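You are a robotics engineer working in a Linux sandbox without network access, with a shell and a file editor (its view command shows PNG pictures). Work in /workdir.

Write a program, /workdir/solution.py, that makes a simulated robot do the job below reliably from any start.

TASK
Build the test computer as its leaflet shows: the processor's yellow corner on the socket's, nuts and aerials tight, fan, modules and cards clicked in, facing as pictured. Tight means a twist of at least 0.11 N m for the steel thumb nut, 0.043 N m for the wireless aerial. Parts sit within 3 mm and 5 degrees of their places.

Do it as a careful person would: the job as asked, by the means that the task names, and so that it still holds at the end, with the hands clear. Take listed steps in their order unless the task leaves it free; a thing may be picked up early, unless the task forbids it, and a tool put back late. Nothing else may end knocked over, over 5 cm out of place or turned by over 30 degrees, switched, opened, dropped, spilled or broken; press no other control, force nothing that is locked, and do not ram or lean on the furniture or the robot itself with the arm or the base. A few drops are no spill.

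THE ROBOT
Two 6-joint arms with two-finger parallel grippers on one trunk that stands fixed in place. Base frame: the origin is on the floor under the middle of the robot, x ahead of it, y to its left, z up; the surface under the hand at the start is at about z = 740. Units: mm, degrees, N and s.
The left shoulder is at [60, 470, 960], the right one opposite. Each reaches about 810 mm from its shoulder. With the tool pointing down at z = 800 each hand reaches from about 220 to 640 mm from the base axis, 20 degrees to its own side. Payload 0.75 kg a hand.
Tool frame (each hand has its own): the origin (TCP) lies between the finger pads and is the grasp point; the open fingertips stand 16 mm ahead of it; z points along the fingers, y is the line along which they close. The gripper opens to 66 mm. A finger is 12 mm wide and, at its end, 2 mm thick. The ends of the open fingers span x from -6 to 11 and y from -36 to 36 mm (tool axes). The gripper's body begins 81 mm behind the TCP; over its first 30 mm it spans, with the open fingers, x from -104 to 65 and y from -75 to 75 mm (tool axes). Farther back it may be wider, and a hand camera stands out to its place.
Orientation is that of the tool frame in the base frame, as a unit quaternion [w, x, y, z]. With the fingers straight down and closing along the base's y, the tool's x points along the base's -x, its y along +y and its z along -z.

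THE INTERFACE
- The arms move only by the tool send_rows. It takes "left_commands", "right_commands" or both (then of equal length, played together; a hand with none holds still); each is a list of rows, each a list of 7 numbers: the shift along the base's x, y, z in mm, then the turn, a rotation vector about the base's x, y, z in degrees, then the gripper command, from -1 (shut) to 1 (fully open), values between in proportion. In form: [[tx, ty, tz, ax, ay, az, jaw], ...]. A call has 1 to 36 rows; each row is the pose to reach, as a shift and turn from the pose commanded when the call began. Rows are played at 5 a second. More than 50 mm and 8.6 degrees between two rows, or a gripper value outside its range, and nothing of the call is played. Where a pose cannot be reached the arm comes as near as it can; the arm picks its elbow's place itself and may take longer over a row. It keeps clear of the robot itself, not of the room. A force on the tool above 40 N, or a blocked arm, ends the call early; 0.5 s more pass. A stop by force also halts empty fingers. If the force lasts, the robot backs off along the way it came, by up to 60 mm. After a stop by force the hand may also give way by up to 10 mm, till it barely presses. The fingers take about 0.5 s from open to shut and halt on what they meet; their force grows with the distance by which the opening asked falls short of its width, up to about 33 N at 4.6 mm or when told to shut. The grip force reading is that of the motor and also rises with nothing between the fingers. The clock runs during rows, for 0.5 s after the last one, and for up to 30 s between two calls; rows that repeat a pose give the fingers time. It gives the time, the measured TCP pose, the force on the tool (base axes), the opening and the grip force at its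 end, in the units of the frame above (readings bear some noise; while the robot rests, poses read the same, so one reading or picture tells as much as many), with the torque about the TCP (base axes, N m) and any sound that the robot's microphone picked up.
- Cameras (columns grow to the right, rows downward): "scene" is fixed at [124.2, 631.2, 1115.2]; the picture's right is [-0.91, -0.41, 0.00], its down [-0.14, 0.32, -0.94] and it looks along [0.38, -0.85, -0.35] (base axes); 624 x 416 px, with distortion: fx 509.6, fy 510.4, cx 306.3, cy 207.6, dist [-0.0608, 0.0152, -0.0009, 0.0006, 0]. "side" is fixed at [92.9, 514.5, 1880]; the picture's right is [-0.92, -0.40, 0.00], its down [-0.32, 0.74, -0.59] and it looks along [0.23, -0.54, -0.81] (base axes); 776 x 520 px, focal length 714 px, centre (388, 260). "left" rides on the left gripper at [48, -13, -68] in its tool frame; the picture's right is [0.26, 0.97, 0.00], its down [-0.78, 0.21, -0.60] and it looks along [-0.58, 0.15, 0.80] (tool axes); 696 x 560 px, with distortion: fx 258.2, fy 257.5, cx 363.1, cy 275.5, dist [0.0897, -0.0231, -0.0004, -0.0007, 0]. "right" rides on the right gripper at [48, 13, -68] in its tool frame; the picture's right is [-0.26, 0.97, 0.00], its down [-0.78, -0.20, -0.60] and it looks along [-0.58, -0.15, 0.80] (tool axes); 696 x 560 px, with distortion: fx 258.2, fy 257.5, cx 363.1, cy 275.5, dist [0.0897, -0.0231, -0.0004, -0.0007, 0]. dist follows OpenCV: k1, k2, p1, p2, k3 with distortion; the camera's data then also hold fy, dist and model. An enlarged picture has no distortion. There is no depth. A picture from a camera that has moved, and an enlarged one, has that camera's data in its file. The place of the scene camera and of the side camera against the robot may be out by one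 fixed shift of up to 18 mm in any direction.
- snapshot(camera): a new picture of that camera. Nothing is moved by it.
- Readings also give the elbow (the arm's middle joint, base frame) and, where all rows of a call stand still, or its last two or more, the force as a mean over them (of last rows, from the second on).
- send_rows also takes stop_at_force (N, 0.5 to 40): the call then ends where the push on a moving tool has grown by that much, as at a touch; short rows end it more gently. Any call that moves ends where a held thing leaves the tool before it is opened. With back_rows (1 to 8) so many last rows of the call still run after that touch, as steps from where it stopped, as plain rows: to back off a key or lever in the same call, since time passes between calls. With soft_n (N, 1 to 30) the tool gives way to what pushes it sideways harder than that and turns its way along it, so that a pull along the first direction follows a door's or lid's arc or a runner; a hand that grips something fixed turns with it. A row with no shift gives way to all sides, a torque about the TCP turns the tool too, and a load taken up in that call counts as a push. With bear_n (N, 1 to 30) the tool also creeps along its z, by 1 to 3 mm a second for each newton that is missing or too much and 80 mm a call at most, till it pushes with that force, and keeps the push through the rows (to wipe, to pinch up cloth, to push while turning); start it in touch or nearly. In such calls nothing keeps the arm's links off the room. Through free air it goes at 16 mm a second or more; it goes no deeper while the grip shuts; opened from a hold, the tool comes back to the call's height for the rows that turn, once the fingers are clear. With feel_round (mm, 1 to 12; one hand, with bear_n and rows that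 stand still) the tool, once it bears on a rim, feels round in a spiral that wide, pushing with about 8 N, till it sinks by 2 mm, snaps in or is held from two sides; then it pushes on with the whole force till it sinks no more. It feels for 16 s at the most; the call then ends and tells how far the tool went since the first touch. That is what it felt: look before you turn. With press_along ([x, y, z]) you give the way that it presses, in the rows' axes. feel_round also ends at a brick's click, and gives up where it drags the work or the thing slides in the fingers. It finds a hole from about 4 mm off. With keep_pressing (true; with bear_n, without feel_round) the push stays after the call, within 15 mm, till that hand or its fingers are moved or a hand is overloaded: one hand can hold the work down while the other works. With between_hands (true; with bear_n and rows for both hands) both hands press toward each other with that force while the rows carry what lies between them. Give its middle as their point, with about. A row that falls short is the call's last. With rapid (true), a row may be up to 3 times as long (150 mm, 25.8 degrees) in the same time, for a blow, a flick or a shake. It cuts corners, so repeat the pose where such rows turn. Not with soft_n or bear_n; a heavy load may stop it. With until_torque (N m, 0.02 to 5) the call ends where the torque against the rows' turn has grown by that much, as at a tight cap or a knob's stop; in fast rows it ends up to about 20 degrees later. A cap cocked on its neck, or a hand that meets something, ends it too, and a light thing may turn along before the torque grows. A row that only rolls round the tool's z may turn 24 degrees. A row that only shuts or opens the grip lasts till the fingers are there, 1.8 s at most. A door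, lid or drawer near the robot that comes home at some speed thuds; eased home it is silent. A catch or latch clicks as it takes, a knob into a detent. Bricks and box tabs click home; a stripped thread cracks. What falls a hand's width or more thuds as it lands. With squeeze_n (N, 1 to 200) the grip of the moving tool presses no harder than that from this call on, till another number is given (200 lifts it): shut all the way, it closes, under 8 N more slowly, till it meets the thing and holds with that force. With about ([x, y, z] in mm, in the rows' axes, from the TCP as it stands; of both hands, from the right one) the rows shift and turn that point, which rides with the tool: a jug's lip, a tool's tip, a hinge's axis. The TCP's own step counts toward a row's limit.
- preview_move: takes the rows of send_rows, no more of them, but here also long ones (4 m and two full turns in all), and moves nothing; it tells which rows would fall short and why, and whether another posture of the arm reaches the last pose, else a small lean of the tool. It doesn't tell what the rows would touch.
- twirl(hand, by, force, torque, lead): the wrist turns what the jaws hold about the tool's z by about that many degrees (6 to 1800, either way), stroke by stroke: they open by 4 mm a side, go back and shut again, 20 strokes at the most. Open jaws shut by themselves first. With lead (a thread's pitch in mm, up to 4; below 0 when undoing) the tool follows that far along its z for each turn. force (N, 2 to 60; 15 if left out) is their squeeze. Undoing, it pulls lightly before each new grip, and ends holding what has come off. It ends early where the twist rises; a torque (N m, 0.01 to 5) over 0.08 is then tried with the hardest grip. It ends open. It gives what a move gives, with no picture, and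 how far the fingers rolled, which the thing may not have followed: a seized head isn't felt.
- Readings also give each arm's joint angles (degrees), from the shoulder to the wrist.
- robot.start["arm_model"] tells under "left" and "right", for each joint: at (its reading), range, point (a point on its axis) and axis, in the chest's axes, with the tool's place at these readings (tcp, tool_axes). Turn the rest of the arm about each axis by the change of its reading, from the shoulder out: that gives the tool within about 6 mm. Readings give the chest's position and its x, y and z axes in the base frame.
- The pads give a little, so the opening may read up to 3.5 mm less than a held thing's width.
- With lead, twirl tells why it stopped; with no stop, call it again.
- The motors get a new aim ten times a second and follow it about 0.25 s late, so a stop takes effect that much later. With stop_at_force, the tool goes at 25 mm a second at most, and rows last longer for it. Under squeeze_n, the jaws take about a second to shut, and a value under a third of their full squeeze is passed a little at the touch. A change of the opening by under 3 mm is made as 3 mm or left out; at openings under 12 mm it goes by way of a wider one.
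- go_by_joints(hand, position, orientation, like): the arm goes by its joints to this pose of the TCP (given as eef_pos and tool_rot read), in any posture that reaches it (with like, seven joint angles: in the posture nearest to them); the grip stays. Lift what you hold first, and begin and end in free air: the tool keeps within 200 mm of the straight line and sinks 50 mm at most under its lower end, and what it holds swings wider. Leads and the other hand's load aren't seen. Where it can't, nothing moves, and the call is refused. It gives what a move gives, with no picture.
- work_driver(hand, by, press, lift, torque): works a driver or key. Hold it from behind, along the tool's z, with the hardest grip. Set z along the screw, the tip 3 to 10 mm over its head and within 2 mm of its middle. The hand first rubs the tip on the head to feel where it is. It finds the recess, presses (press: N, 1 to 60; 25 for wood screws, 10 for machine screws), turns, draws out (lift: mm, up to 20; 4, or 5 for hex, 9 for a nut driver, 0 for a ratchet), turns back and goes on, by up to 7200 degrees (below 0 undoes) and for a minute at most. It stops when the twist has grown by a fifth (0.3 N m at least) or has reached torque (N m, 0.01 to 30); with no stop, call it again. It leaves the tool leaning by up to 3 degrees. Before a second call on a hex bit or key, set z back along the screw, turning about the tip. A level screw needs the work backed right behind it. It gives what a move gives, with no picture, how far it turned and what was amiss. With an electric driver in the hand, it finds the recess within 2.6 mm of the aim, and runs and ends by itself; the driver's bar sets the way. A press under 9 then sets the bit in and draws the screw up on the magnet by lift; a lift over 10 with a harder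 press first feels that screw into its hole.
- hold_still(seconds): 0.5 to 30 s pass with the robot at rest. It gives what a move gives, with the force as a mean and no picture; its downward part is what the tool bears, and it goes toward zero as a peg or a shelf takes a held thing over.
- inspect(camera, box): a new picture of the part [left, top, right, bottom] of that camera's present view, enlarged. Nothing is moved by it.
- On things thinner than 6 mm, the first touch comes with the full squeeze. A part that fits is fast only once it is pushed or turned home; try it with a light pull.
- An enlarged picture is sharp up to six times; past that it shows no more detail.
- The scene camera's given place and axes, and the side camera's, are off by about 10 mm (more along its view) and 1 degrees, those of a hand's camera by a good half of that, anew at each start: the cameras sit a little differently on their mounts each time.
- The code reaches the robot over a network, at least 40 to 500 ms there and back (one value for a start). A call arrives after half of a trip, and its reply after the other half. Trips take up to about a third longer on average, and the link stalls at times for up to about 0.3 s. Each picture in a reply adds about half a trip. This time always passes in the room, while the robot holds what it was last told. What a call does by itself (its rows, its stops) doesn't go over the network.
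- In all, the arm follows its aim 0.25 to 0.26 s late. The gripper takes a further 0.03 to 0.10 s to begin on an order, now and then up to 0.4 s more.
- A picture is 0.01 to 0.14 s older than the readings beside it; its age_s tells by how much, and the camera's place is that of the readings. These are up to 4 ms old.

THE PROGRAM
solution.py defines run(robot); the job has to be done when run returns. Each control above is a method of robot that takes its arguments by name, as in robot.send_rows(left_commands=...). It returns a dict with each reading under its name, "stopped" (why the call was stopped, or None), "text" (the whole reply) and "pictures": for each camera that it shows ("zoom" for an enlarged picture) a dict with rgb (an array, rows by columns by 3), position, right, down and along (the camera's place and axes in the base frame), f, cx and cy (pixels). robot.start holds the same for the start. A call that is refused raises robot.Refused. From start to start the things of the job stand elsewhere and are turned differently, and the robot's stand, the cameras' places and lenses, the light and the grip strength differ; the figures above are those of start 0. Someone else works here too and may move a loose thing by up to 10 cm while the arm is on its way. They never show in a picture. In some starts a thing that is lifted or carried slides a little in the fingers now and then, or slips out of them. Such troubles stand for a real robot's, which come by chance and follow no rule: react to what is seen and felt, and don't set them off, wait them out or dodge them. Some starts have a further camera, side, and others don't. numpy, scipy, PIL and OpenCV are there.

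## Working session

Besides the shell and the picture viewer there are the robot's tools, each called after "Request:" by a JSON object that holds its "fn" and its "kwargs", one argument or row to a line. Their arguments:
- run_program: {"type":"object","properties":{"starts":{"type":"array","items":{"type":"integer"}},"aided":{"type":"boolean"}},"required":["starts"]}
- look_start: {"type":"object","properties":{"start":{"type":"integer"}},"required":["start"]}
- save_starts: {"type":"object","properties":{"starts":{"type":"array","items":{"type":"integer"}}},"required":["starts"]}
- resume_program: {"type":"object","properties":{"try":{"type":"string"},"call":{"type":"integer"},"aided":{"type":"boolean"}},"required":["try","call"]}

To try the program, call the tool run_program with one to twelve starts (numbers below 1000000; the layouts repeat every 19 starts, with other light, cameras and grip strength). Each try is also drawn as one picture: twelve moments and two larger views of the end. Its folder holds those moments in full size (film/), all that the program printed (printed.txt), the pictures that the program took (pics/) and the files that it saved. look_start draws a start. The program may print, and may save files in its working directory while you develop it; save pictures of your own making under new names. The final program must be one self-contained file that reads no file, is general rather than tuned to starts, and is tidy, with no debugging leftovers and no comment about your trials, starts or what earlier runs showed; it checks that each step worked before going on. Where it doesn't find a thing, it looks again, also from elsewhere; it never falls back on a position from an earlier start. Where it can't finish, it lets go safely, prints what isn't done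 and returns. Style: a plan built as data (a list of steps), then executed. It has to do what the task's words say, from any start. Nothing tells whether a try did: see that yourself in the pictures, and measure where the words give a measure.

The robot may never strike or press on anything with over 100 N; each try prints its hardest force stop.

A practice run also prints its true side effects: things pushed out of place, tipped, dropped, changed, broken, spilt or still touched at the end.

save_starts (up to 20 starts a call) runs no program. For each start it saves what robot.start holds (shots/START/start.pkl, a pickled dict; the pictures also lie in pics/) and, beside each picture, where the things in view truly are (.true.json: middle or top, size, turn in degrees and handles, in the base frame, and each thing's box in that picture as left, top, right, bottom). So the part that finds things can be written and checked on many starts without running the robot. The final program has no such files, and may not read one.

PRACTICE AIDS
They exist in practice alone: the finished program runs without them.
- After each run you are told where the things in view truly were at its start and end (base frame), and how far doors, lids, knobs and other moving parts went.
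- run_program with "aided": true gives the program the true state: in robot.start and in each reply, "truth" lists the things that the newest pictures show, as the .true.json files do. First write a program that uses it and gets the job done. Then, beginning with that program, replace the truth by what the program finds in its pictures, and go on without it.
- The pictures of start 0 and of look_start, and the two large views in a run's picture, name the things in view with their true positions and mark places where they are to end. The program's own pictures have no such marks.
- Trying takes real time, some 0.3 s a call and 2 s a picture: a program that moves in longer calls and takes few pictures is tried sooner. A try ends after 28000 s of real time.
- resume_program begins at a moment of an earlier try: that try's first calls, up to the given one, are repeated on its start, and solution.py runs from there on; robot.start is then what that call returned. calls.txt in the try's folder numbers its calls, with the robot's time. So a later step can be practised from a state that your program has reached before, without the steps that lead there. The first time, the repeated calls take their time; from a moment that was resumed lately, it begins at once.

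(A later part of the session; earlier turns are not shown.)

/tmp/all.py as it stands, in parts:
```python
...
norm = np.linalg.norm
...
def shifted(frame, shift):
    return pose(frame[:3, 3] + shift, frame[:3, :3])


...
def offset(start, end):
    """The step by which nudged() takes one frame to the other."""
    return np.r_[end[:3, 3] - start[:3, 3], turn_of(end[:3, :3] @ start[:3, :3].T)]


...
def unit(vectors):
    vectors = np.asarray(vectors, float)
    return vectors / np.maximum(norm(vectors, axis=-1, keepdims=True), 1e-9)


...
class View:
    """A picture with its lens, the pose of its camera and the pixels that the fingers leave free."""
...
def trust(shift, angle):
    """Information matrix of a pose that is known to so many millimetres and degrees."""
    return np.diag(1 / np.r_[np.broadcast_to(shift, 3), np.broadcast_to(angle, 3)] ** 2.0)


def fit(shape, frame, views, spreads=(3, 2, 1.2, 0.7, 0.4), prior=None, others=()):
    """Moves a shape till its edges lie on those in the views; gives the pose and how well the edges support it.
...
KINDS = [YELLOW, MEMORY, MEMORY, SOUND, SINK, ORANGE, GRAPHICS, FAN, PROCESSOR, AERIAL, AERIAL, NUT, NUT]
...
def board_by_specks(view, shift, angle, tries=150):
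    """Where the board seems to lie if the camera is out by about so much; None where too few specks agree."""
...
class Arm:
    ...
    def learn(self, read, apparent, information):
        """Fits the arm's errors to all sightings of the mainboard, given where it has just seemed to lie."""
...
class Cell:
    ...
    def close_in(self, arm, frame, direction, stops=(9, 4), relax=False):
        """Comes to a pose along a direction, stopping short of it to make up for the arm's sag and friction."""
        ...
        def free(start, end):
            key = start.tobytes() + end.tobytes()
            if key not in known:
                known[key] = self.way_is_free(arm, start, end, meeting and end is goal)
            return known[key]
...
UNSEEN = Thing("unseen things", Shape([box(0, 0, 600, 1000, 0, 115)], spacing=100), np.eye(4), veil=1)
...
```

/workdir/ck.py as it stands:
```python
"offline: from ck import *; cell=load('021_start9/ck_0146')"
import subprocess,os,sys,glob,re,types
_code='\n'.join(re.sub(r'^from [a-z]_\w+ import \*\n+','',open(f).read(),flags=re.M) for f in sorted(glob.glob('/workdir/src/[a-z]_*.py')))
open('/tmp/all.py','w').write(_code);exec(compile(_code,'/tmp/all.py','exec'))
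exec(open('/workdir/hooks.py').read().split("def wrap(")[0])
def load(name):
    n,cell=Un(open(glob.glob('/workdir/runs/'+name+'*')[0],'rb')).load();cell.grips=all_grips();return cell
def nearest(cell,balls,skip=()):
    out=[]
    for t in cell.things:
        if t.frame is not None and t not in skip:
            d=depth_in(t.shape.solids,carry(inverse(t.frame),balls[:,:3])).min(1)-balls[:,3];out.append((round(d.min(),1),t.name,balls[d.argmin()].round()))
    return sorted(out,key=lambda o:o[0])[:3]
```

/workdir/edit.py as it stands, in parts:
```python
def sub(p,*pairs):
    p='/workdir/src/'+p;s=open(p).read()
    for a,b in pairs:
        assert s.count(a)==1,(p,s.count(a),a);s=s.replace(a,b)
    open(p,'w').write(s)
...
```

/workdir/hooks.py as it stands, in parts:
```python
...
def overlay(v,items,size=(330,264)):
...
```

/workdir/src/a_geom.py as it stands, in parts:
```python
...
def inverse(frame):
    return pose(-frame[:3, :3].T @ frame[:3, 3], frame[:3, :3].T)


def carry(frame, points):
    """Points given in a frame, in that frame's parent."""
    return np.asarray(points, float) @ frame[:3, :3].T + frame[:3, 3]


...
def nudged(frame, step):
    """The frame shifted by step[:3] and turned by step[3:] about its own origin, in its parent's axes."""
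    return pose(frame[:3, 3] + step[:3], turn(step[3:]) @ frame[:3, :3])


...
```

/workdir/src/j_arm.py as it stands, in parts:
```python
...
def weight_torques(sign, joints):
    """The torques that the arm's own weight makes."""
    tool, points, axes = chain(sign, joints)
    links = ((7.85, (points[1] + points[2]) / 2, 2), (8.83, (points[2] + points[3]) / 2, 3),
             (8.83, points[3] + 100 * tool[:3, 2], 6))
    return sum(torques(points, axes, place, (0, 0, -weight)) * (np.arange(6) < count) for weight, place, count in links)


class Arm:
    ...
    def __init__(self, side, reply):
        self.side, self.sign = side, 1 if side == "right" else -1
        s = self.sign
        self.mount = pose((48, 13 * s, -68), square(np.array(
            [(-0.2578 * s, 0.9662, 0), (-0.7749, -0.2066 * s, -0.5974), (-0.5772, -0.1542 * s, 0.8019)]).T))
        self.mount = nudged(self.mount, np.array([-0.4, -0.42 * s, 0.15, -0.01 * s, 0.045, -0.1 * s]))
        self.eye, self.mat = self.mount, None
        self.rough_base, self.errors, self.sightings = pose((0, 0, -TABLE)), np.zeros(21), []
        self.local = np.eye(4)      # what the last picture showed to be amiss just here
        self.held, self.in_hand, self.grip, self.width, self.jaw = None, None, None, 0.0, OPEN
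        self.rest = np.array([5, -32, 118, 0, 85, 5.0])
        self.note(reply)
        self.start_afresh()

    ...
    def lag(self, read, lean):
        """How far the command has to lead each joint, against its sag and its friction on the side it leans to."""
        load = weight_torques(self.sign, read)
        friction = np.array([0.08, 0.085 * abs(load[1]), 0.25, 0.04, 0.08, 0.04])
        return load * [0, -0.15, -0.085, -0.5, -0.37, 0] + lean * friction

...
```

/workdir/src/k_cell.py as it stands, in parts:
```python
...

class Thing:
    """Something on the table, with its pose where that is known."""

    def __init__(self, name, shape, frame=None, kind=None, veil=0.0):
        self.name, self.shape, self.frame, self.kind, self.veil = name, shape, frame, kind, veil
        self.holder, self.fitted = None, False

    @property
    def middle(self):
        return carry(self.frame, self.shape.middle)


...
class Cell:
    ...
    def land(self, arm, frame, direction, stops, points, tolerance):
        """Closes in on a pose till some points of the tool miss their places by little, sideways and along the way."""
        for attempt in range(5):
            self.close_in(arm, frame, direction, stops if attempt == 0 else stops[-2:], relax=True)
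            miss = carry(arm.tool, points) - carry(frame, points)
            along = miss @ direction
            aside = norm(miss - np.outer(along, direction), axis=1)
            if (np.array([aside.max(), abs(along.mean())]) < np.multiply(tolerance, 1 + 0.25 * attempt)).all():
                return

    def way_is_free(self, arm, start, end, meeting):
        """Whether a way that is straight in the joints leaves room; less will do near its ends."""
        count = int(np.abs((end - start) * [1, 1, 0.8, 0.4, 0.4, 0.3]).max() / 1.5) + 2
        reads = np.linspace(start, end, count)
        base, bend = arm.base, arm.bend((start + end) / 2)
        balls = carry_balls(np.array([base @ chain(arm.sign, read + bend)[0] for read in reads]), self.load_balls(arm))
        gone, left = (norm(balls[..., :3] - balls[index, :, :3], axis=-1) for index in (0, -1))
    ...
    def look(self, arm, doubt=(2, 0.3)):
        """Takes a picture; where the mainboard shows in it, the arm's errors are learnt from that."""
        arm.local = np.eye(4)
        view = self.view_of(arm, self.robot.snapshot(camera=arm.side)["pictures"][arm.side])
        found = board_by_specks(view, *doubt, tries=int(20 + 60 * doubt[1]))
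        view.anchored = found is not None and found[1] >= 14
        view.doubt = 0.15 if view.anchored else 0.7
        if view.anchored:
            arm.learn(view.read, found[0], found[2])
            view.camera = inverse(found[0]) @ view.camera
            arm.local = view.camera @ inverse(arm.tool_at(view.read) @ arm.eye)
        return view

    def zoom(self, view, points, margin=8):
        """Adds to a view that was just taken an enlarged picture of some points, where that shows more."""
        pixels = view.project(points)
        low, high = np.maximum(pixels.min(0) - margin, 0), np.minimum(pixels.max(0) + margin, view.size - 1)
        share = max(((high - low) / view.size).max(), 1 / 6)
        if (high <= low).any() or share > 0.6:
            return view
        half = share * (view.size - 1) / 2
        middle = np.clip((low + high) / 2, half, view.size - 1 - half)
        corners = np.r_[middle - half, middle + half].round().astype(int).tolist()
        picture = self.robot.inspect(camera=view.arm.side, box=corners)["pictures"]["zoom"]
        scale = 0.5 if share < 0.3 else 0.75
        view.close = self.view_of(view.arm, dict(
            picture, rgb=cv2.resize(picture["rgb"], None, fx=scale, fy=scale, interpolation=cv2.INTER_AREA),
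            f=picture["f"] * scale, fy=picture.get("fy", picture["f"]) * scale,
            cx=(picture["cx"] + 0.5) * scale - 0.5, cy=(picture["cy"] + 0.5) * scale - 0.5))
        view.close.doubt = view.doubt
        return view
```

View /tmp/a.png

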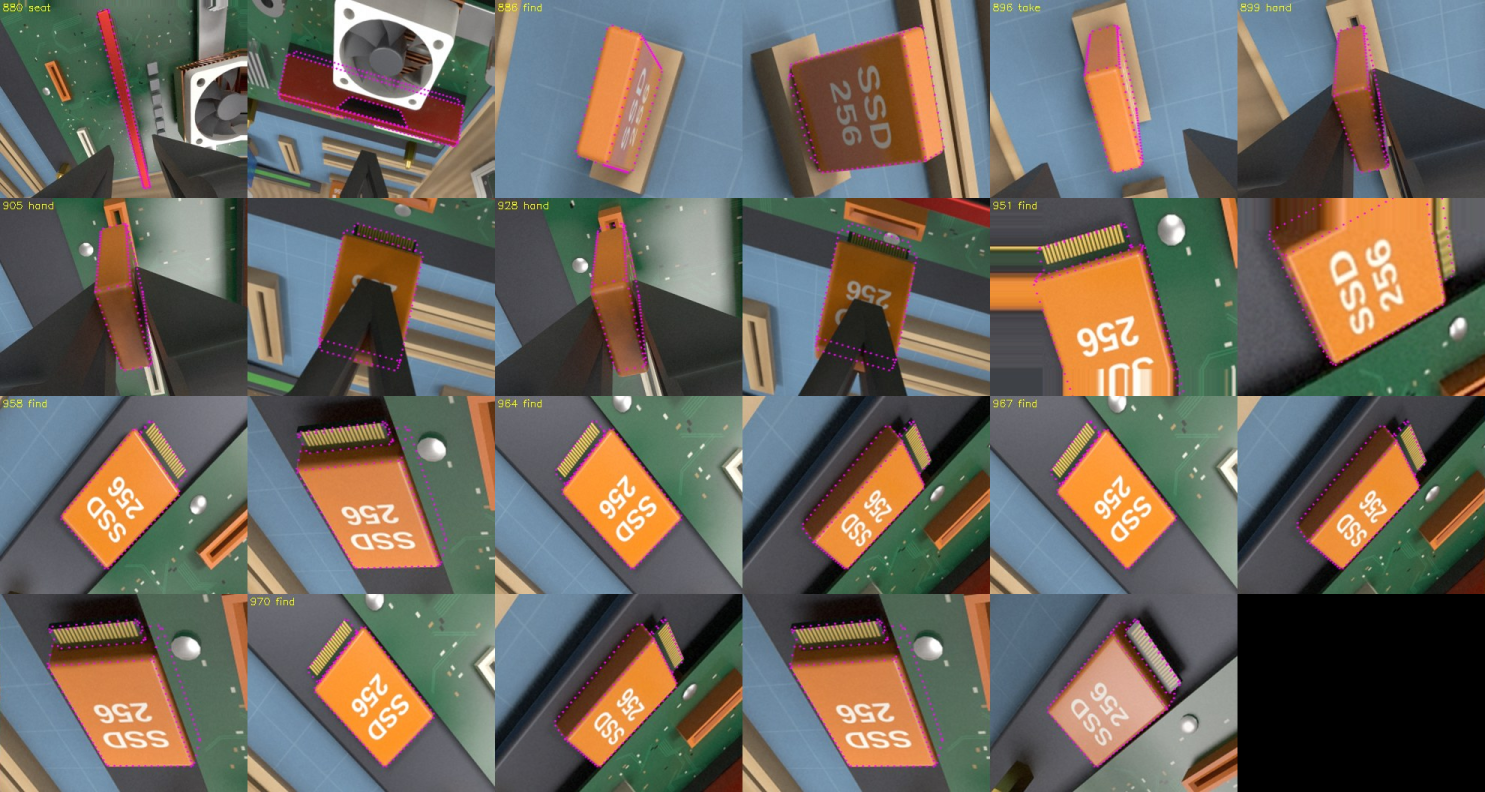

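```bash
cd /workdir && cat >> ck.py <<'E'
def unpack(d,cell):
    if d is None: return None
    v=View(d['picture'],d['camera']);v.free=np.unpackbits(d['free'])[:v.free.size].reshape(v.free.shape).astype(np.float32);v.doubt=d['doubt'];v.mat=d['mat'];v.picture=d['picture']
    v.arm=[a for a in cell.arms if a.side==d['side']][0];v.close=unpack(d['close'],cell);return v
def views_of(f,cell):
    d=pickle.load(open(glob.glob('/workdir/runs/'+f+'*.pkl')[0],'rb'));return [unpack(v,cell) for v in d['views']],d
KIND={k.name:k for k in KINDS}
def show(rows,size=(440,352)):
    Image.fromarray(np.vstack([np.hstack([overlay(v,[(sh,X)],size) for v in vs]) for vs,sh,X in rows])).save('/tmp/a.png')
E
cat > t.py <<'E'
from ck import *
cell=load('033_start0/ck_0899')
rows=[]
for n in ('0905','0928'):
    vs,d=views_of('033_start0/dbg/'+n,cell);sh=KIND[d['kind']].shape;X0=d['tool']@d['in_hand']
    sharp=[v.close for v in vs];sharp[0].doubt=.1;sharp[1].doubt=.72
    print(n,[v.size for v in sharp],[v.focal[0]/norm(v.camera[:3,3]-X0[:3,3]) for v in sharp],[unit(v.camera[:3,3]-X0[:3,3]) for v in sharp])
    best=[]
    for dz in range(-2,10):
        Y,s=fit(sh,shifted(X0,[0,0,-dz]),sharp,(1.5,1,.6,.35,.25),(X0,trust((4,.3,4),(1.5,8,1.5))),d['others'])
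        print(dz,round(s,3),offset(X0,Y));best.append((s,Y))
    rows.append((sharp,sh,max(best,key=lambda b:b[0])[1]))
show(rows,(600,480))
E
./py t.py
```

```text
0905 [array([522, 422]), array([348, 281])] [np.float64(5.277051161776281), np.float64(2.871790081021224)] [array([-0.43,  0.07,  0.9 ]), array([-0.  ,  0.83,  0.56])]
-2 0.638 [-0.2   0.28  1.17  0.13 -1.42  0.95]
-1 0.638 [-0.2   0.28  1.17  0.12 -1.41  0.95]
0 0.651 [-0.02  0.26  0.66  0.14 -1.2   0.97]
1 0.653 [-0.02  0.26  0.67  0.13 -1.27  0.97]
2 0.525 [ 0.15  0.16 -2.44 -0.01 -1.18  1.01]
3 0.522 [ 0.12  0.16 -2.45 -0.02 -1.17  0.97]
4 0.521 [ 0.12  0.16 -2.44 -0.04 -1.18  0.95]
5 0.497 [-0.05  0.16 -4.77  0.54 -1.19 -0.49]
6 0.499 [-0.05  0.16 -4.79  0.53 -1.2  -0.5 ]
7 0.429 [-0.09  0.12 -6.43  0.43 -1.31 -0.89]
8 0.457 [-0.06  0.14 -8.09  0.36 -1.32 -0.65]
9 0.452 [-0.05  0.15 -8.08  0.38 -1.32 -0.67]
0928 [array([522, 422]), array([348, 281])] [np.float64(5.306967680557862), np.float64(2.8546783101883983)] [array([-0.41,  0.08,  0.91]), array([0.  , 0.82, 0.57])]
-2 0.566 [-0.98  0.34 -1.34  0.23 -0.69 -1.15]
-1 0.584 [-0.99  0.33 -1.37  0.19 -0.82 -1.22]
0 0.582 [-1.    0.33 -1.36  0.18 -0.82 -1.22]
1 0.582 [-0.99  0.33 -1.39  0.2  -0.84 -1.25]
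2 0.581 [-1.    0.35 -1.35  0.19 -0.87 -1.16]
3 0.625 [-0.4   0.41 -3.76  0.15 -0.83 -0.2 ]
4 0.616 [-0.38  0.34 -3.86  0.08 -0.79 -0.31]
5 0.631 [-0.62  0.43 -4.97  0.28 -0.49 -0.41]
6 0.632 [-0.62  0.43 -4.97  0.28 -0.49 -0.41]
7 0.584 [-0.36  0.39 -5.55  0.28 -0.58 -0.41]
8 0.605 [-0.07  0.35 -7.43  0.38 -0.51 -0.37]
9 0.587 [-0.22  0.37 -7.93  0.4  -0.55 -0.36]
```

View /tmp/a.png

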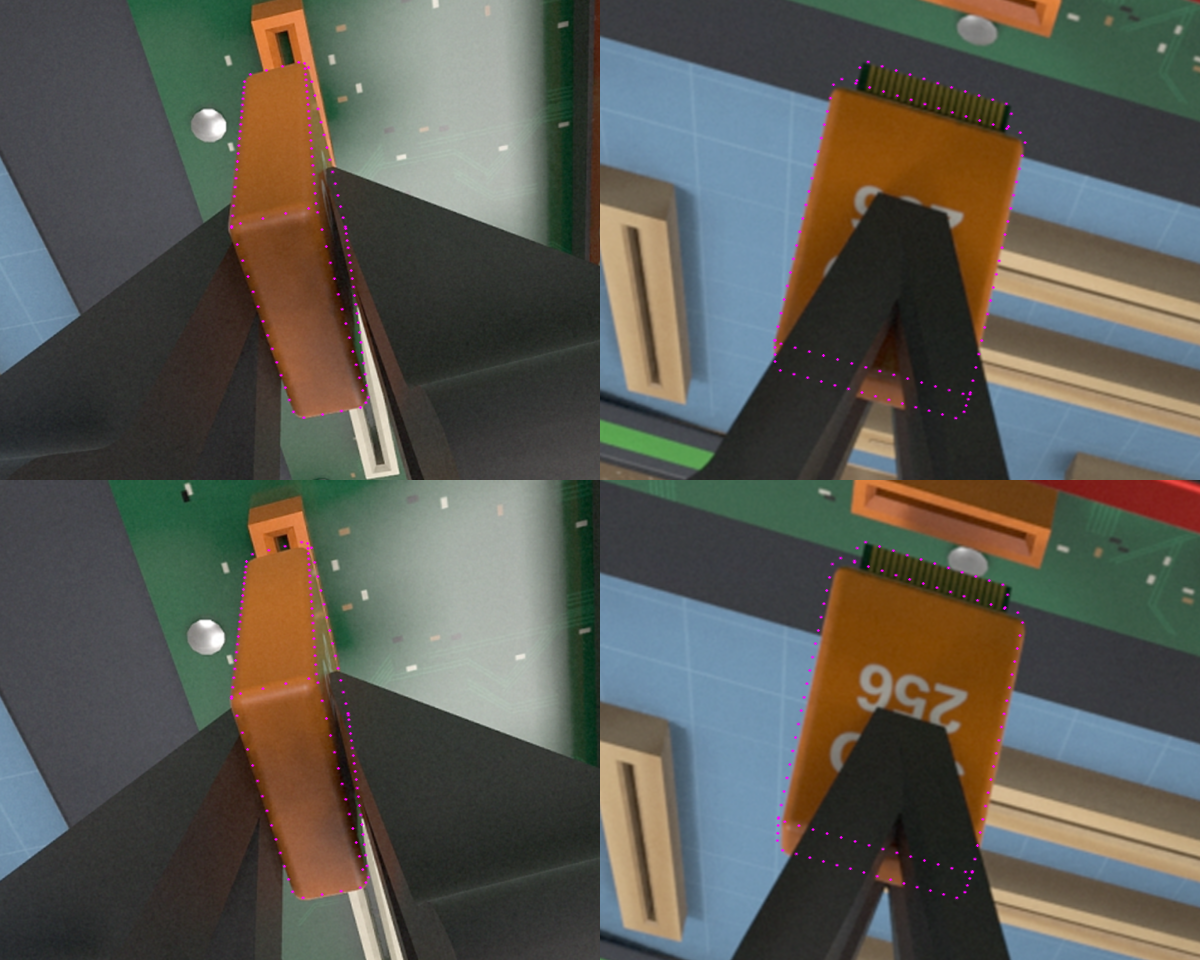

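```bash
cd /workdir && cat src/i_search.py; cat src/l_survey.py
```

```text
from h_sight import *


# ---------------------------------------------------------------- finding the parts

# Log of red and of blue over green, log brightness against the mat, and log roughness: means, then spreads.
BACKDROP = np.array([(-0.31, 0.20, 0.0, -3.9, 0.05, 0.04, 0.22, 0.5), (-0.38, 0.25, -0.45, -3.5, 0.09, 0.06, 0.3, 0.6),
                     (0.15, -0.25, -0.06, -3.9, 0.06, 0.05, 0.2, 0.4), (0.19, -0.30, -0.5, -3.4, 0.07, 0.08, 0.3, 0.5)])
MATERIALS = {"copper": (0.43, -0.37, -0.6, -1.9, 0.16, 0.15, 0.55, 0.8),
             "dark": (-0.03, 0.03, -0.85, -2.9, 0.1, 0.09, 0.42, 0.75),
             "steel": (0, -0.02, 0.05, -2.3, 0.11, 0.1, 0.45, 0.6),
             "white": (0, 0, 0.5, -2.9, 0.07, 0.06, 0.3, 0.85),
             "red": (1.04, -0.05, -1.1, -2.7, 0.38, 0.17, 0.45, 0.7),
             "orange": (0.46, -0.58, 0, -3.1, 0.12, 0.22, 0.3, 0.65),
             "yellow": (0.08, -1.23, 0.4, -3.1, 0.07, 0.33, 0.35, 0.85),
             "blue": (-0.6, 0.53, -0.5, -3.2, 0.22, 0.08, 0.35, 0.6),
             "lime": (-0.58, -0.55, 0.5, -2.6, 0.13, 0.22, 0.3, 0.6),
             "gold": (0.04, -0.5, -0.2, -2.0, 0.07, 0.2, 0.35, 0.5),
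             "green": (-0.55, -0.11, -0.6, -2.9, 0.16, 0.12, 0.4, 0.8)}
NAMES = list(MATERIALS)


def mat_colour(views):
    x, y = np.meshgrid(np.arange(-150, 125, 12), np.r_[-335:-150:12, 160:340:12])
    points, colours = np.c_[x.ravel(), y.ravel(), np.full(x.size, MAT)], []
    for view in views:
        pixels = view.project(points)
        colours.append(sample(view.smooth, pixels)[view.shows(pixels) & (norm(points - view.camera[:3, 3], axis=1) < 400)])
    return np.median(np.vstack(colours), 0)


def likeness(view):
    """For every second pixel and each material, how likely the pixel shows it; below zero where nothing is seen."""
    if view.materials is None:
        shade = np.log(view.smooth[::2, ::2] + 8) - np.log(view.mat + 8)
        raw = np.log(view.rgb[..., 1] + np.float32(8))
        rough = cv2.GaussianBlur(np.abs(raw - cv2.GaussianBlur(raw, (0, 0), 1.2)), (0, 0), 1.5)[::2, ::2]
        traits = np.dstack([shade[..., 0] - shade[..., 1] - 0.29, shade[..., 2] - shade[..., 1] + 0.19, shade[..., 1],
                            np.log(rough + 0.01)]).astype(np.float32)
        chances = np.dstack([(1 + (((traits - row[:4]) / row[4:]) ** 2).sum(2) / 8) ** -6 / row[4:].prod()
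                             for row in np.vstack([list(MATERIALS.values()), BACKDROP]).astype(np.float32)])
        own, rest = chances[..., :len(NAMES)], chances[..., len(NAMES):].sum(2, keepdims=True)
        view.materials = (own / (0.75 * own + 0.25 * own.sum(2, keepdims=True) + rest + 0.5)).astype(np.float16)
        view.materials[view.free[::2, ::2] < 0.5] = -1
        view.materials[[0, -1]] = view.materials[:, [0, -1]] = -1
    return view.materials


def nearest_views(views, point, count):
    """The views that show a point best."""
    around = point + 12 * np.vstack([np.eye(3), -np.eye(3)])
    worth = [view.shows(view.project(around)).mean() ** 2 * view.focal[0] / norm(view.camera[:3, 3] - point)
             * (unit(view.camera[:3, 3] - point)[2] + 0.6) for view in views]
    return [views[index] for index in np.argsort(worth)[::-1][:count] if worth[index] > 0.3 * max(worth)]


class Search:
    """Looks for parts in some views of a stretch of the table, apart from the things that are known."""

    def __init__(self, views, known, veiled, low=(-215, -470), high=(260, 470)):
        self.views, self.known, self.strokes = views, list(known), {}
        self.veils = {view: (likeness(view)[..., 0] >= 0).astype(np.float32) for view in views}
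        for shape, frame, share in veiled:
            self.veil(shape, frame, share)
        self.grid = np.stack(np.meshgrid(*[np.arange(a, b, 5.0) for a, b in zip(low, high)], [8, 20, 34, 52],
                                         indexing="ij"), -1)
        self.cells = {view: self.cells_of(view, self.grid) for view in views}
        self.nearness = {view: (250 / norm(self.grid - view.camera[:3, 3], axis=-1).astype(np.float32)) ** 4 for view in views}

    def veil(self, shape, frame, share=0.0):
        """Lets the colours count only by a share where a thing shows."""
        for view, veil in self.veils.items():
            local = carry(inverse(view.camera) @ frame, shape.skin)
            local = local[local[:, 2] > 0.35 * norm(local, axis=1)]
            if len(local) > 2:
                hull = cv2.convexHull((view.pixels(local) / 2).astype(np.int32))
                np.minimum(veil, cv2.fillConvexPoly(np.ones_like(veil), hull, share), out=veil)

    def take(self, shape, frame):
        self.known.append((shape, frame))
        self.veil(shape, frame)

    def cells_of(self, view, points):
        height, width = self.veils[view].shape
        columns, rows = np.moveaxis((view.project(points) / 2 + 0.5).astype(np.int32), -1, 0)
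        return np.clip(rows, 0, height - 1) * width + np.clip(columns, 0, width - 1)

    def materials(self, view, cells, which):
        """How likely some cells of a view show some materials, and which of the cells count."""
        share = self.veils[view].ravel()[cells]
        return likeness(view).reshape(-1, len(NAMES))[cells, which] * share, share > 0

    def colour_score(self, shape, frames, views, count):
        """How well the colours in the views suit a shape at each of many poses, from 0 to 1."""
        some = np.nonzero(shape.colours != "")[0]
        some = some[pick_some(count, len(some))]
        which = [NAMES.index(colour) for colour in shape.colours[some]]
        turned = np.swapaxes(frames[:, :3, :3], 1, 2)
        points, normals = shape.points[some] @ turned + frames[:, None, :3, 3], shape.normals[some] @ turned
        total, weights = 0, np.full(len(frames), 1e-9)
        for view in views:
            values, seen = self.materials(view, self.cells_of(view, points), which)
            weight = np.maximum((unit(view.camera[:3, 3] - points) * normals).sum(2), 0) * np.where(seen, 1, 0.25)
            total, weights = total + (weight * np.where(seen, values, 0.15)).sum(1), weights + weight.sum(1)
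        return total / weights

    def edge_score(self, shape, frames, views, count):
        """How well the edges in the views suit a shape at each of many poses, from 0 to 1."""
        lines = np.vstack([shape.edges] + [line for line, _ in shape.flanks] * 2)
        radii = np.concatenate([np.zeros(len(shape.edges))] + [side * radii for side in (-1, 1) for _, radii in shape.flanks])
        some = pick_some(count, len(lines))
        points, along, one, other = lines[some].transpose(1, 0, 2)[:, None] @ np.swapaxes(frames[:, :3, :3], 1, 2)
        total, weights = 0, np.full(len(frames), 1e-9)
        for view in views:
            if view not in self.strokes:
                scale = view.focal[0] / norm(view.camera[:3, 3] - frames[0, :3, 3])
                self.strokes[view] = view.strokes(int(np.clip(scale, 2, 5))).astype(np.float16)
            ray = view.camera[:3, 3] - points - frames[:, None, :3, 3]
            spots = points + frames[:, None, :3, 3] + radii[some, None] * unit(np.cross(along, ray))
            pixels = view.project(spots)
            weight = (np.maximum((one * ray).sum(2), (other * ray).sum(2)) > 0) | (radii[some] != 0)
            values = stroke_scores(self.strokes[view], pixels, view.project(spots + along) - pixels)
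            total = total + (weight * np.where(view.shows(pixels), values, 0.2)).sum(1)
            weights = weights + weight.sum(1)
        return total / weights

    def rest_score(self, shape, frames):
        """Near 1 for poses in which a shape neither floats nor stands in the table or in known things."""
        points = carry_balls(frames, shape.feet)[..., :3]
        gap = points[..., 2].copy()
        for other, frame in self.known:
            local = carry(inverse(frame), points)
            near = ((local > other.low - 10) & (local < other.high + 10)).all(-1)
            gap[near] = np.minimum(gap[near], depth_in(other.solids, local[near]).min(1))
        return 1 / (1 + np.maximum(np.abs(gap.min(1)) - 1.2, 0) / 9)

    def score(self, shape, frames, views, count=70):
        sharp = [view.sharpest(carry(frames[0], shape.middle)) for view in views]
        return (self.colour_score(shape, frames, views, count) * (0.1 + self.edge_score(shape, frames, sharp, count))
                * self.rest_score(shape, frames))

    def spots(self, kind, count):
        """The places where a kind's colour shows most."""
        votes, weights = 0, 0.3
        for view in self.views:
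            values, seen = self.materials(view, self.cells[view], NAMES.index(kind.colour))
            votes, weights = votes + seen * self.nearness[view] * values, weights + seen * self.nearness[view]
        votes = cv2.GaussianBlur((votes / weights).astype(np.float32), (0, 0), 0.7 if kind.round else 1.3)
        spots, least = [], 0.3 * votes.max()
        while len(spots) < count and votes.max() > least:
            spots.append(self.grid[np.unravel_index(votes.argmax(), votes.shape)])
            votes[norm(self.grid[..., :2] - spots[-1][:2], axis=-1) < 18 + 0.15 * kind.shape.radius] = 0
        return spots

    def improve(self, shape, frame, views, spread, rounds):
        """Draws poses about one, again and again about the best of them; gives the last score and pose."""
        about, random = pose(-shape.middle), np.random.default_rng(0)
        frame, spread = frame @ inverse(about), np.array(spread, float)
        for _ in range(rounds):
            steps = random.normal(size=(70, 6)) * spread
            tried = np.tile(frame, (len(steps), 1, 1))
            tried[:, :3, 3] += steps[:, :3]
            tried[:, :3, :3] = Rotation.from_rotvec(steps[:, 3:], degrees=True).as_matrix() @ frame[:3, :3]
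            worth = self.score(shape, tried @ about, views)
            best = steps[np.argsort(-worth)[:8]]
            frame, spread = nudged(frame, best.mean(0)), 0.4 * spread + 0.6 * best.std(0)
        return self.score(shape, (frame @ about)[None], views, 400)[0], frame @ about

    def guesses(self, kind, spot):
        """For each way that a part may rest, the pose about a spot that suits the colours best, with its score."""
        shape, views = kind.shape, nearest_views(self.views, spot, 4)
        for up in kind.rests if views else []:
            on_end = up in UP and kind.round
            turns = [rz(yaw) @ turn(90 * np.cross(up, UP[0])) for yaw in ([0] if on_end else range(0, 360, 12))]
            height, reach = np.abs(up) @ (shape.high - shape.middle), 2 if on_end else 0.2 * shape.radius
            frames = np.array([pose((spot[0] + x, spot[1] + y, level + height), rotation) @ pose(-shape.middle)
                               for rotation in turns for level in (1, MAT + 1) for x, y in ((0, 0), *(reach * CORNERS))])
            scores = self.colour_score(shape, frames, views, 60)
            yield scores.max(), (frames[scores.argmax()], views, (reach, reach, 5, 0, 0, 8))

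    def weigh(self, kind, frame, spreads):
        """Fits a part's edges from a pose on; gives how sure the result is, and its pose."""
        shape = kind.shape
        views = nearest_views(self.views, carry(frame, shape.middle), 5)
        others = [(other.solids, place) for other, place in self.known
                  if norm(carry(place, other.middle) - frame[:3, 3]) < other.radius + shape.radius + 40]
        sharp = [view.sharpest(carry(frame, shape.middle)) for view in views]
        frame, support = fit(shape, frame, sharp, spreads, (frame, trust(4, 6)), others)
        colours = self.colour_score(shape, frame[None], views, 600)[0] * (1 if len(views) > 1 else 0.4)
        return support * colours ** 0.7 * self.rest_score(shape, frame[None])[0] ** 2, frame

    def tumbled(self, shape, frame, count):
        """The best of many poses near one that are turned in any way."""
        middle = carry(frame, shape.middle)
        frames = np.tile(pose(middle), (7000, 1, 1))
        frames[1:, :3, 3] += np.random.default_rng(0).normal(size=(len(frames) - 1, 3)) * 2.8
        frames[:, :3, :3] = Rotation.random(len(frames), random_state=1).as_matrix()
        frames = frames @ pose(-shape.middle)
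        return list(frames[np.argsort(-self.score(shape, frames, nearest_views(self.views, middle, 3), 45))[:count]])

    def find(self, kind, hints=()):
        """How sure the likeliest pose of a part of some kind is, and that pose."""
        def best(found, count):
            return [one for _, one in sorted(found, key=lambda one: -one[0])[:count]]
        shape = kind.shape
        guesses = [guess for spot in self.spots(kind, 8) for guess in self.guesses(kind, spot)]
        level = [self.improve(shape, *guess, 5) for guess in best(guesses, 9)]
        level += [(1, hint) for hint in hints]
        leaning = [self.improve(shape, frame, nearest_views(self.views, carry(frame, shape.middle), 4),
                                (5, 5, 4, 14, 14, 7), 7) for frame in best(level, 4)]
        fitted = [self.weigh(kind, frame, (2.5, 1.5, 1, 0.7)) for frame in best(level, 2) + best(leaning, 3)]
        fitted += [self.weigh(kind, frame, (1, 0.7)) for frame in [*kind.holders, *hints]]
        if shape.radius < 20:
            for _ in range(2):
                fitted += [self.weigh(kind, frame, (2, 1.2, 0.7)) for start in best(fitted, 1)
                           for frame in self.tumbled(shape, start, 14)]
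        return max((self.weigh(kind, frame @ twin, (1.5, 1, 0.7, 0.5)) for frame in best(fitted, 1) for twin in kind.twins),
                   key=lambda found: found[0], default=(0, None))
from k_cell import *


# ---------------------------------------------------------------- the first look round

SPOTS = [(150, 40), (130, 210), (130, 370), (0, 300), (-130, 370), (-130, 220), (-160, 50)]
UNSEEN = Thing("unseen things", Shape([box(0, 0, 600, 1000, 0, 115)], spacing=100), np.eye(4), veil=1)


def leaflet_shape():
    """The room behind the tray in which the leaflet leans."""
    return Shape([box(290 + 0.35 * low, 0, 240 - 0.7 * low, 480, low, low + 27) for low in range(0, 270, 27)], spacing=60)


def viewpoints(cell, arm, target, distance, steepness=(0, 15, 30, 45), rolls=(-60, -30, 0, 30, 60), room=15):
    """Tool poses, within reach and clear of everything, from which a point shows ahead of the fingers."""
    directions = [rz(heading) @ ry(-tilt) @ [0, 0, -1.0] for tilt in steepness
                  for heading in (range(0, 360, 30) if tilt else [0])]
    ahead = pose(-(arm.eye[:3, 3] + distance * unit([-0.12, 0, 1])))
    frames = np.array([pose(target, facing(direction, roll + 30 * arm.sign)) @ ahead
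                       for direction in directions for roll in rolls])
    frames = frames[arm.margin(frames) > 2]
    if len(frames):
        frames = frames[cell.room(carry_balls(frames, cell.load_balls(arm))).min(1) > room]
    return frames


def effort(arm, frames):
    """About how far an arm has to go to each pose."""
    return norm((arm.true_joints(frames) - arm.read) * [10, 10, 8, 4, 4, 3], axis=-1)


def find_mainboard(cell, arm):
    """Finds the mainboard for one arm, and its camera's place on the gripper."""
    pictures = [cell.robot.start["pictures"][arm.side]]
    for x, y, height in ((330, 110, 270), (390, 40, 300), (300, 220, 330), (420, 160, 330), (270, 30, 260)):
        on_table = arm.base @ pose((x, -y * arm.sign, TABLE + height), facing(rz(25 * arm.sign) @ ry(-28) @ [0, 0, -1], 0))
        if arm.margin(on_table) < 0:
            continue
        cell.travel(arm, on_table)
        pictures.append(cell.robot.snapshot(camera=arm.side)["pictures"][arm.side])
        arm.eye, support = eye_in_tool(pictures[-3:], arm.mount, arm.gap)
        view = cell.view_of(arm, pictures[-1])
        patch_found = green_patch(view, PCB)
        if support < 0.4 or patch_found is None:
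            continue
        middle, angle = patch_found
        for quarter in (0, 90, -90, 180):
            board = pose((*middle, 0), rz(angle + quarter)) @ pose((0, -15, 0))
            guess = cell.view_of(arm, pictures[-1])
            guess.camera = inverse(board) @ view.camera
            found = board_by_specks(guess, 30, 3, tries=250)
            if found and found[1] >= 14:
                arm.rough_base = inverse(board) @ arm.rough_base
                arm.learn(guess.read, found[0], found[2])
                return
    raise Setback(f"the {arm.side} hand does not see the mainboard")


def calibrate(cell, arm):
    """Looks at the mainboard from several sides, to learn the arm's errors."""
    views, seen = [], [arm.read]
    for index, (x, y) in enumerate(((-40, 40), (30, 0), (-40, -30), (0, 70), (-50, 10), (20, 50), (-20, -20)) * 2):
        if len(arm.sightings) >= 7:
            break
        frames = viewpoints(cell, arm, (x, 15 - y * arm.sign, PCB), (230, 270)[index % 2], (0, 20, 38), room=25)
        if not len(frames):
            continue
        novelty = cdist(arm.true_joints(frames) * [3, 2, 1.5, 1, 1, 0.7], np.array(seen) * [3, 2, 1.5, 1, 1, 0.7]).min(1)
        cell.travel(arm, frames[np.argmax(np.minimum(novelty, 45 + 12 * len(seen)) - 0.05 * effort(arm, frames))])
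        seen.append(arm.read)
        views.append(cell.look(arm, (14, 2) if len(arm.sightings) < 3 else (5, 0.7)))
    if len(arm.sightings) < 4:
        raise Setback(f"the {arm.side} hand sees too little of the mainboard")
    arm.eye = refine_eye([view.picture for view in views], arm.eye, arm.gap)
    return views


def refine_eye(pictures, eye, gap):
    frame, _ = fit(Fingers(gap), np.eye(4), [View(picture, eye) for picture in pictures], (0.3, 0.15),
                      (np.eye(4), trust(2, 0.5)))
    return inverse(frame) @ eye


def survey(cell, arm, spots):
    """Pictures of some spots of the table."""
    views = []
    for x, y in spots:
        for distance in (290, 340, 400):
            frames = viewpoints(cell, arm, (x, y, MAT), distance, (0, 12, 24, 36), room=25)
            if len(frames):
                cell.travel(arm, frames[np.argmin(effort(arm, frames) + 900 * frames[:, 2, 2])])
                views.append(cell.look(arm))
                break
    return views


def look_round(cell):
    """Finds the mainboard with both hands and takes pictures of all the table around it."""
    for arm in cell.arms:
        cell.go(arm, arm.rest)
    views = []
    for arm in cell.arms:
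        find_mainboard(cell, arm)
        other = cell.other(arm)
        if not other.sightings:
            other.rough_base = arm.base
        cell.things = [UNSEEN, Thing("leaflet", leaflet_shape(), np.eye(4)), Thing("deck", DECK, arm.base)]
        views += calibrate(cell, arm)
        views += survey(cell, arm, [(x, -y * arm.sign) for x, y in SPOTS])
        cell.go(arm, arm.rest)
    for view in views:
        view.arm.local = np.eye(4)
        if not view.anchored:
            view.camera = view.arm.tool_at(view.read) @ view.arm.eye
    for arm in cell.arms:
        arm.mat = mat_colour([view for view in views if view.arm is arm])
    for view in views:
        view.mat = view.arm.mat
    return views
```

```bash
cd /workdir && cp -r src bak_src_4 && cat > lagfit.py <<'E'
import sys,glob,numpy as np
from j_arm import *
np.set_printoptions(precision=3,suppress=True,linewidth=220)
for pat in sys.argv[1:]:
  for f in sorted(glob.glob('runs/'+pat+'*/moves.txt')):
    M=np.loadtxt(f,ndmin=2);M=M[(M[:,3]==0)]
    n,s,relax,loaded,w=M[:,:5].T;before,aim,cmd,read,lean,trim,last=M[:,5:].reshape(-1,7,6).transpose(1,0,2)
    L=np.array([weight_torques(a,b) for a,b in zip(s,read)]);d=cmd-read;mv=read-before
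    print(f,len(M))
    for sg in (-1,1):
      for j in (0,1,2):
        ok=(s==sg)&(relax==0)&(np.abs(lean[:,j])==1)&(mv[:,j]*lean[:,j]>.3)&(np.abs(read-aim).max(1)<.7)
        if ok.sum()<15: continue
        A=np.c_[L[:,j] if j else np.ones(len(L)),lean[:,j]*(L[:,j] if j==1 else 1),w][ok];c=np.linalg.lstsq(A,d[ok,j],rcond=None)[0]
        r=(s==sg)&(relax==1)&(np.abs(last[:,j])>.1)&(np.abs(read-aim).max(1)<.7);e=(read-aim-trim)[:,j]
        print('  ',sg,'joint',j,ok.sum(),c,'res %.2f'%(d[ok,j]-A@c).std(),' err(+/-) %.2f %.2f'%tuple(e[ok&(lean[:,j]==k)].mean() for k in (1,-1)),'relaxed(+/-) %.2f %.2f'%tuple(e[r&(np.sign(last[:,j])==k)].mean() for k in (1,-1)))
E
./py lagfit.py 033 2>/dev/null; grep -h ' land' runs/033_start*/log.txt | cut -c1-80 | awk '{print $3}' | sort -n | uniq -c
```

```text
runs/033_start0/moves.txt 505
   -1 joint 1 40 [-0.134  0.109 -0.455] res 0.19  err(+/-) -0.32 0.08 relaxed(+/-) -0.34 0.14
   -1 joint 2 36 [-0.106  0.313  0.   ] res 0.17  err(+/-) -0.01 0.12 relaxed(+/-) 0.03 0.17
   1 joint 0 57 [ 0.014  0.159 -0.064] res 0.05  err(+/-) -0.09 0.06 relaxed(+/-) -0.04 0.05
   1 joint 1 100 [-0.144  0.093 -0.067] res 0.18  err(+/-) -0.13 0.04 relaxed(+/-) -0.19 0.04
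   1 joint 2 55 [-0.115  0.156 -0.234] res 0.27  err(+/-) 0.23 0.06 relaxed(+/-) 0.06 0.09
runs/033_start9/moves.txt 169
   -1 joint 1 35 [-0.145  0.111 -0.183] res 0.14  err(+/-) -0.25 0.22 relaxed(+/-) -0.17 0.11
   -1 joint 2 25 [-0.098  0.39  -0.044] res 0.26  err(+/-) -0.09 0.21 relaxed(+/-) 0.01 0.22
      2 3
     17 4
      3 7
     12 8
      2 11
      3 12
      1 16
      1 19
      3 20
```

```bash
cd /workdir && cat edit.py && cat > /tmp/e1.py <<'E'
import sys;sys.path.insert(0,'/workdir')
from edit import *
sub('j_arm',("[0.08, 0.085 * abs(load[1]), 0.25, 0.04, 0.08, 0.04]","[0.13, 0.1 * abs(load[1]), 0.3, 0.04, 0.08, 0.04]"),
    ("[0, -0.15, -0.085, -0.5, -0.37, 0]","[0, -0.142, -0.105, -0.5, -0.37, 0]"),
    ("""        self.local = np.eye(4)      # what""","""        self.local = np.eye(4)      # what"""))
sub('k_cell',
('''class Thing:
''','''class NoRoom(Setback):
    """No hand can get at a part."""


class Thing:
'''),
('''        """Closes in on a pose till some points of the tool miss their places by little, sideways and along the way."""
        for attempt in range(5):
            self.close_in(arm, frame, direction, stops if attempt == 0 else stops[-2:], relax=True)
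            miss = carry(arm.tool, points) - carry(frame, points)
            along = miss @ direction
            aside = norm(miss - np.outer(along, direction), axis=1)
            if (np.array([aside.max(), abs(along.mean())]) < np.multiply(tolerance, 1 + 0.25 * attempt)).all():
                return
''','''        """Closes in on a pose till some points of the tool miss their places by little, sideways and along the way.

        Gives whether they came near; if not, something is in the way.
        """
        blocked = 0
        for attempt in range(5):
            self.close_in(arm, frame, direction, stops if attempt == 0 else stops[-2:], relax=True)
            miss = carry(arm.tool, points) - carry(frame, points)
            along = miss @ direction
            miss = np.array([norm(miss - np.outer(along, direction), axis=1).max(), abs(along.mean())])
            blocked += miss.max() > 3
            if (miss < np.multiply(tolerance, 1 + 0.25 * attempt)).all() or blocked > 1:
                break
        return miss.max() < 3
'''),
('''        if view.anchored:
            arm.learn(view.read, found[0], found[2])
            view.camera = inverse(found[0]) @ view.camera
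            arm.local''','''        if view.anchored:
            view.camera = inverse(found[0]) @ view.camera
            slid = self.follow_board(found[0]) if self.stocked else np.eye(4)
            arm.learn(view.read, inverse(slid) @ found[0], found[2])
            arm.local'''),
('''        found = board_by_specks(view, *doubt, tries=int(20 + 60 * doubt[1]))
''','''        found = board_by_specks(view, *doubt, tries=int(20 + 60 * doubt[1]))
        if found is None or found[1] < 14:
            found = board_by_specks(view, 3 * doubt[0], doubt[1] + 0.5, tries=60)
'''),
('''    def zoom(self''','''    def follow_board(self, apparent):
        """Where the mainboard has slid, moves the world's frame with it; gives that move."""
        step = offset(np.eye(4), apparent) * [1, 1, 0, 0, 0, 1]
        slid = nudged(np.eye(4), step * (norm(step * [1, 1, 0, 0, 0, 2]) > 2))
        for thing in self.things:
            if thing.frame is not None and not thing.fitted and thing is not UNSEEN:
                thing.frame = inverse(slid) @ thing.frame
        for arm in self.arms:
            arm.rough_base = inverse(slid) @ arm.base @ inverse(arm.base) @ arm.rough_base
        return slid

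    def zoom(self'''))
E
cat src/a_geom.py
```

```text
def sub(p,*pairs):
    p='/workdir/src/'+p;s=open(p).read()
    for a,b in pairs:
        assert s.count(a)==1,(p,s.count(a),a);s=s.replace(a,b)
    open(p,'w').write(s)
def between(p,a,b,new):
    "replace from the start of a up to (not including) b; b None = end"
    p='/workdir/src/'+p;s=open(p).read();assert s.count(a)==1,(s.count(a),a);i=s.index(a);j=s.index(b,i+1) if b else len(s)
    open(p,'w').write(s[:i]+new+s[j:])
import contextlib
import copy
import itertools
import typing

import cv2
import numpy as np
from scipy.linalg import block_diag
from scipy.spatial import cKDTree
from scipy.spatial.distance import cdist
from scipy.spatial.transform import Rotation

norm = np.linalg.norm


# ---------------------------------------------------------------- geometry

def turn(vector):
    """Rotation matrix of a rotation vector in degrees."""
    return cv2.Rodrigues(np.radians(np.asarray(vector, float)))[0]


def turn_of(matrix):
    """Rotation vector in degrees of the rotation in a matrix or pose."""
    return np.degrees(cv2.Rodrigues(np.ascontiguousarray(matrix[:3, :3]))[0].ravel())


def rx(angle):
    return turn([angle, 0, 0])


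def ry(angle):
    return turn([0, angle, 0])


def rz(angle):
    return turn([0, 0, angle])


def pose(place=(0, 0, 0), rotation=None):
    result = np.eye(4)
    result[:3, 3] = place
    if rotation is not None:
        result[:3, :3] = rotation
    return result


def inverse(frame):
    return pose(-frame[:3, :3].T @ frame[:3, 3], frame[:3, :3].T)


def carry(frame, points):
    """Points given in a frame, in that frame's parent."""
    return np.asarray(points, float) @ frame[:3, :3].T + frame[:3, 3]


def shifted(frame, shift):
    return pose(frame[:3, 3] + shift, frame[:3, :3])


def nudged(frame, step):
    """The frame shifted by step[:3] and turned by step[3:] about its own origin, in its parent's axes."""
    return pose(frame[:3, 3] + step[:3], turn(step[3:]) @ frame[:3, :3])


def offset(start, end):
    """The step by which nudged() takes one frame to the other."""
    return np.r_[end[:3, 3] - start[:3, 3], turn_of(end[:3, :3] @ start[:3, :3].T)]


def apart(one, other):
    """Distance and angle between two frames."""
    step = offset(one, other)
    return norm(step[:3]), norm(step[3:])


def unit(vectors):
    vectors = np.asarray(vectors, float)
    return vectors / np.maximum(norm(vectors, axis=-1, keepdims=True), 1e-9)


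def square(matrix):
    """The rotation nearest to a matrix."""
    u, _, v = np.linalg.svd(matrix)
    return u @ v


def carry_balls(frames, balls):
    """Balls given in one or many frames, in the world."""
    middles = balls[:, :3] @ np.swapaxes(frames[..., :3, :3], -1, -2) + frames[..., None, :3, 3]
    return np.concatenate([middles, np.broadcast_to(balls[:, 3:], (*middles.shape[:-1], 1))], -1)


def between(start, end, count):
    """Poses evenly along the straight way from one pose to another, the last included."""
    step = offset(start, end)
    return [nudged(start, step * share) for share in np.arange(1, count + 1) / count]


def facing(direction, roll=0):
    """Orientation of a tool that points in a direction, its camera toward the robot's back and then rolled."""
    tip = np.cross([0, 0, -1.0], direction)
    angle = np.degrees(np.arctan2(norm(tip), -direction[2]))
    return turn(unit(tip) * angle) @ rz(roll) @ ry(180)
```

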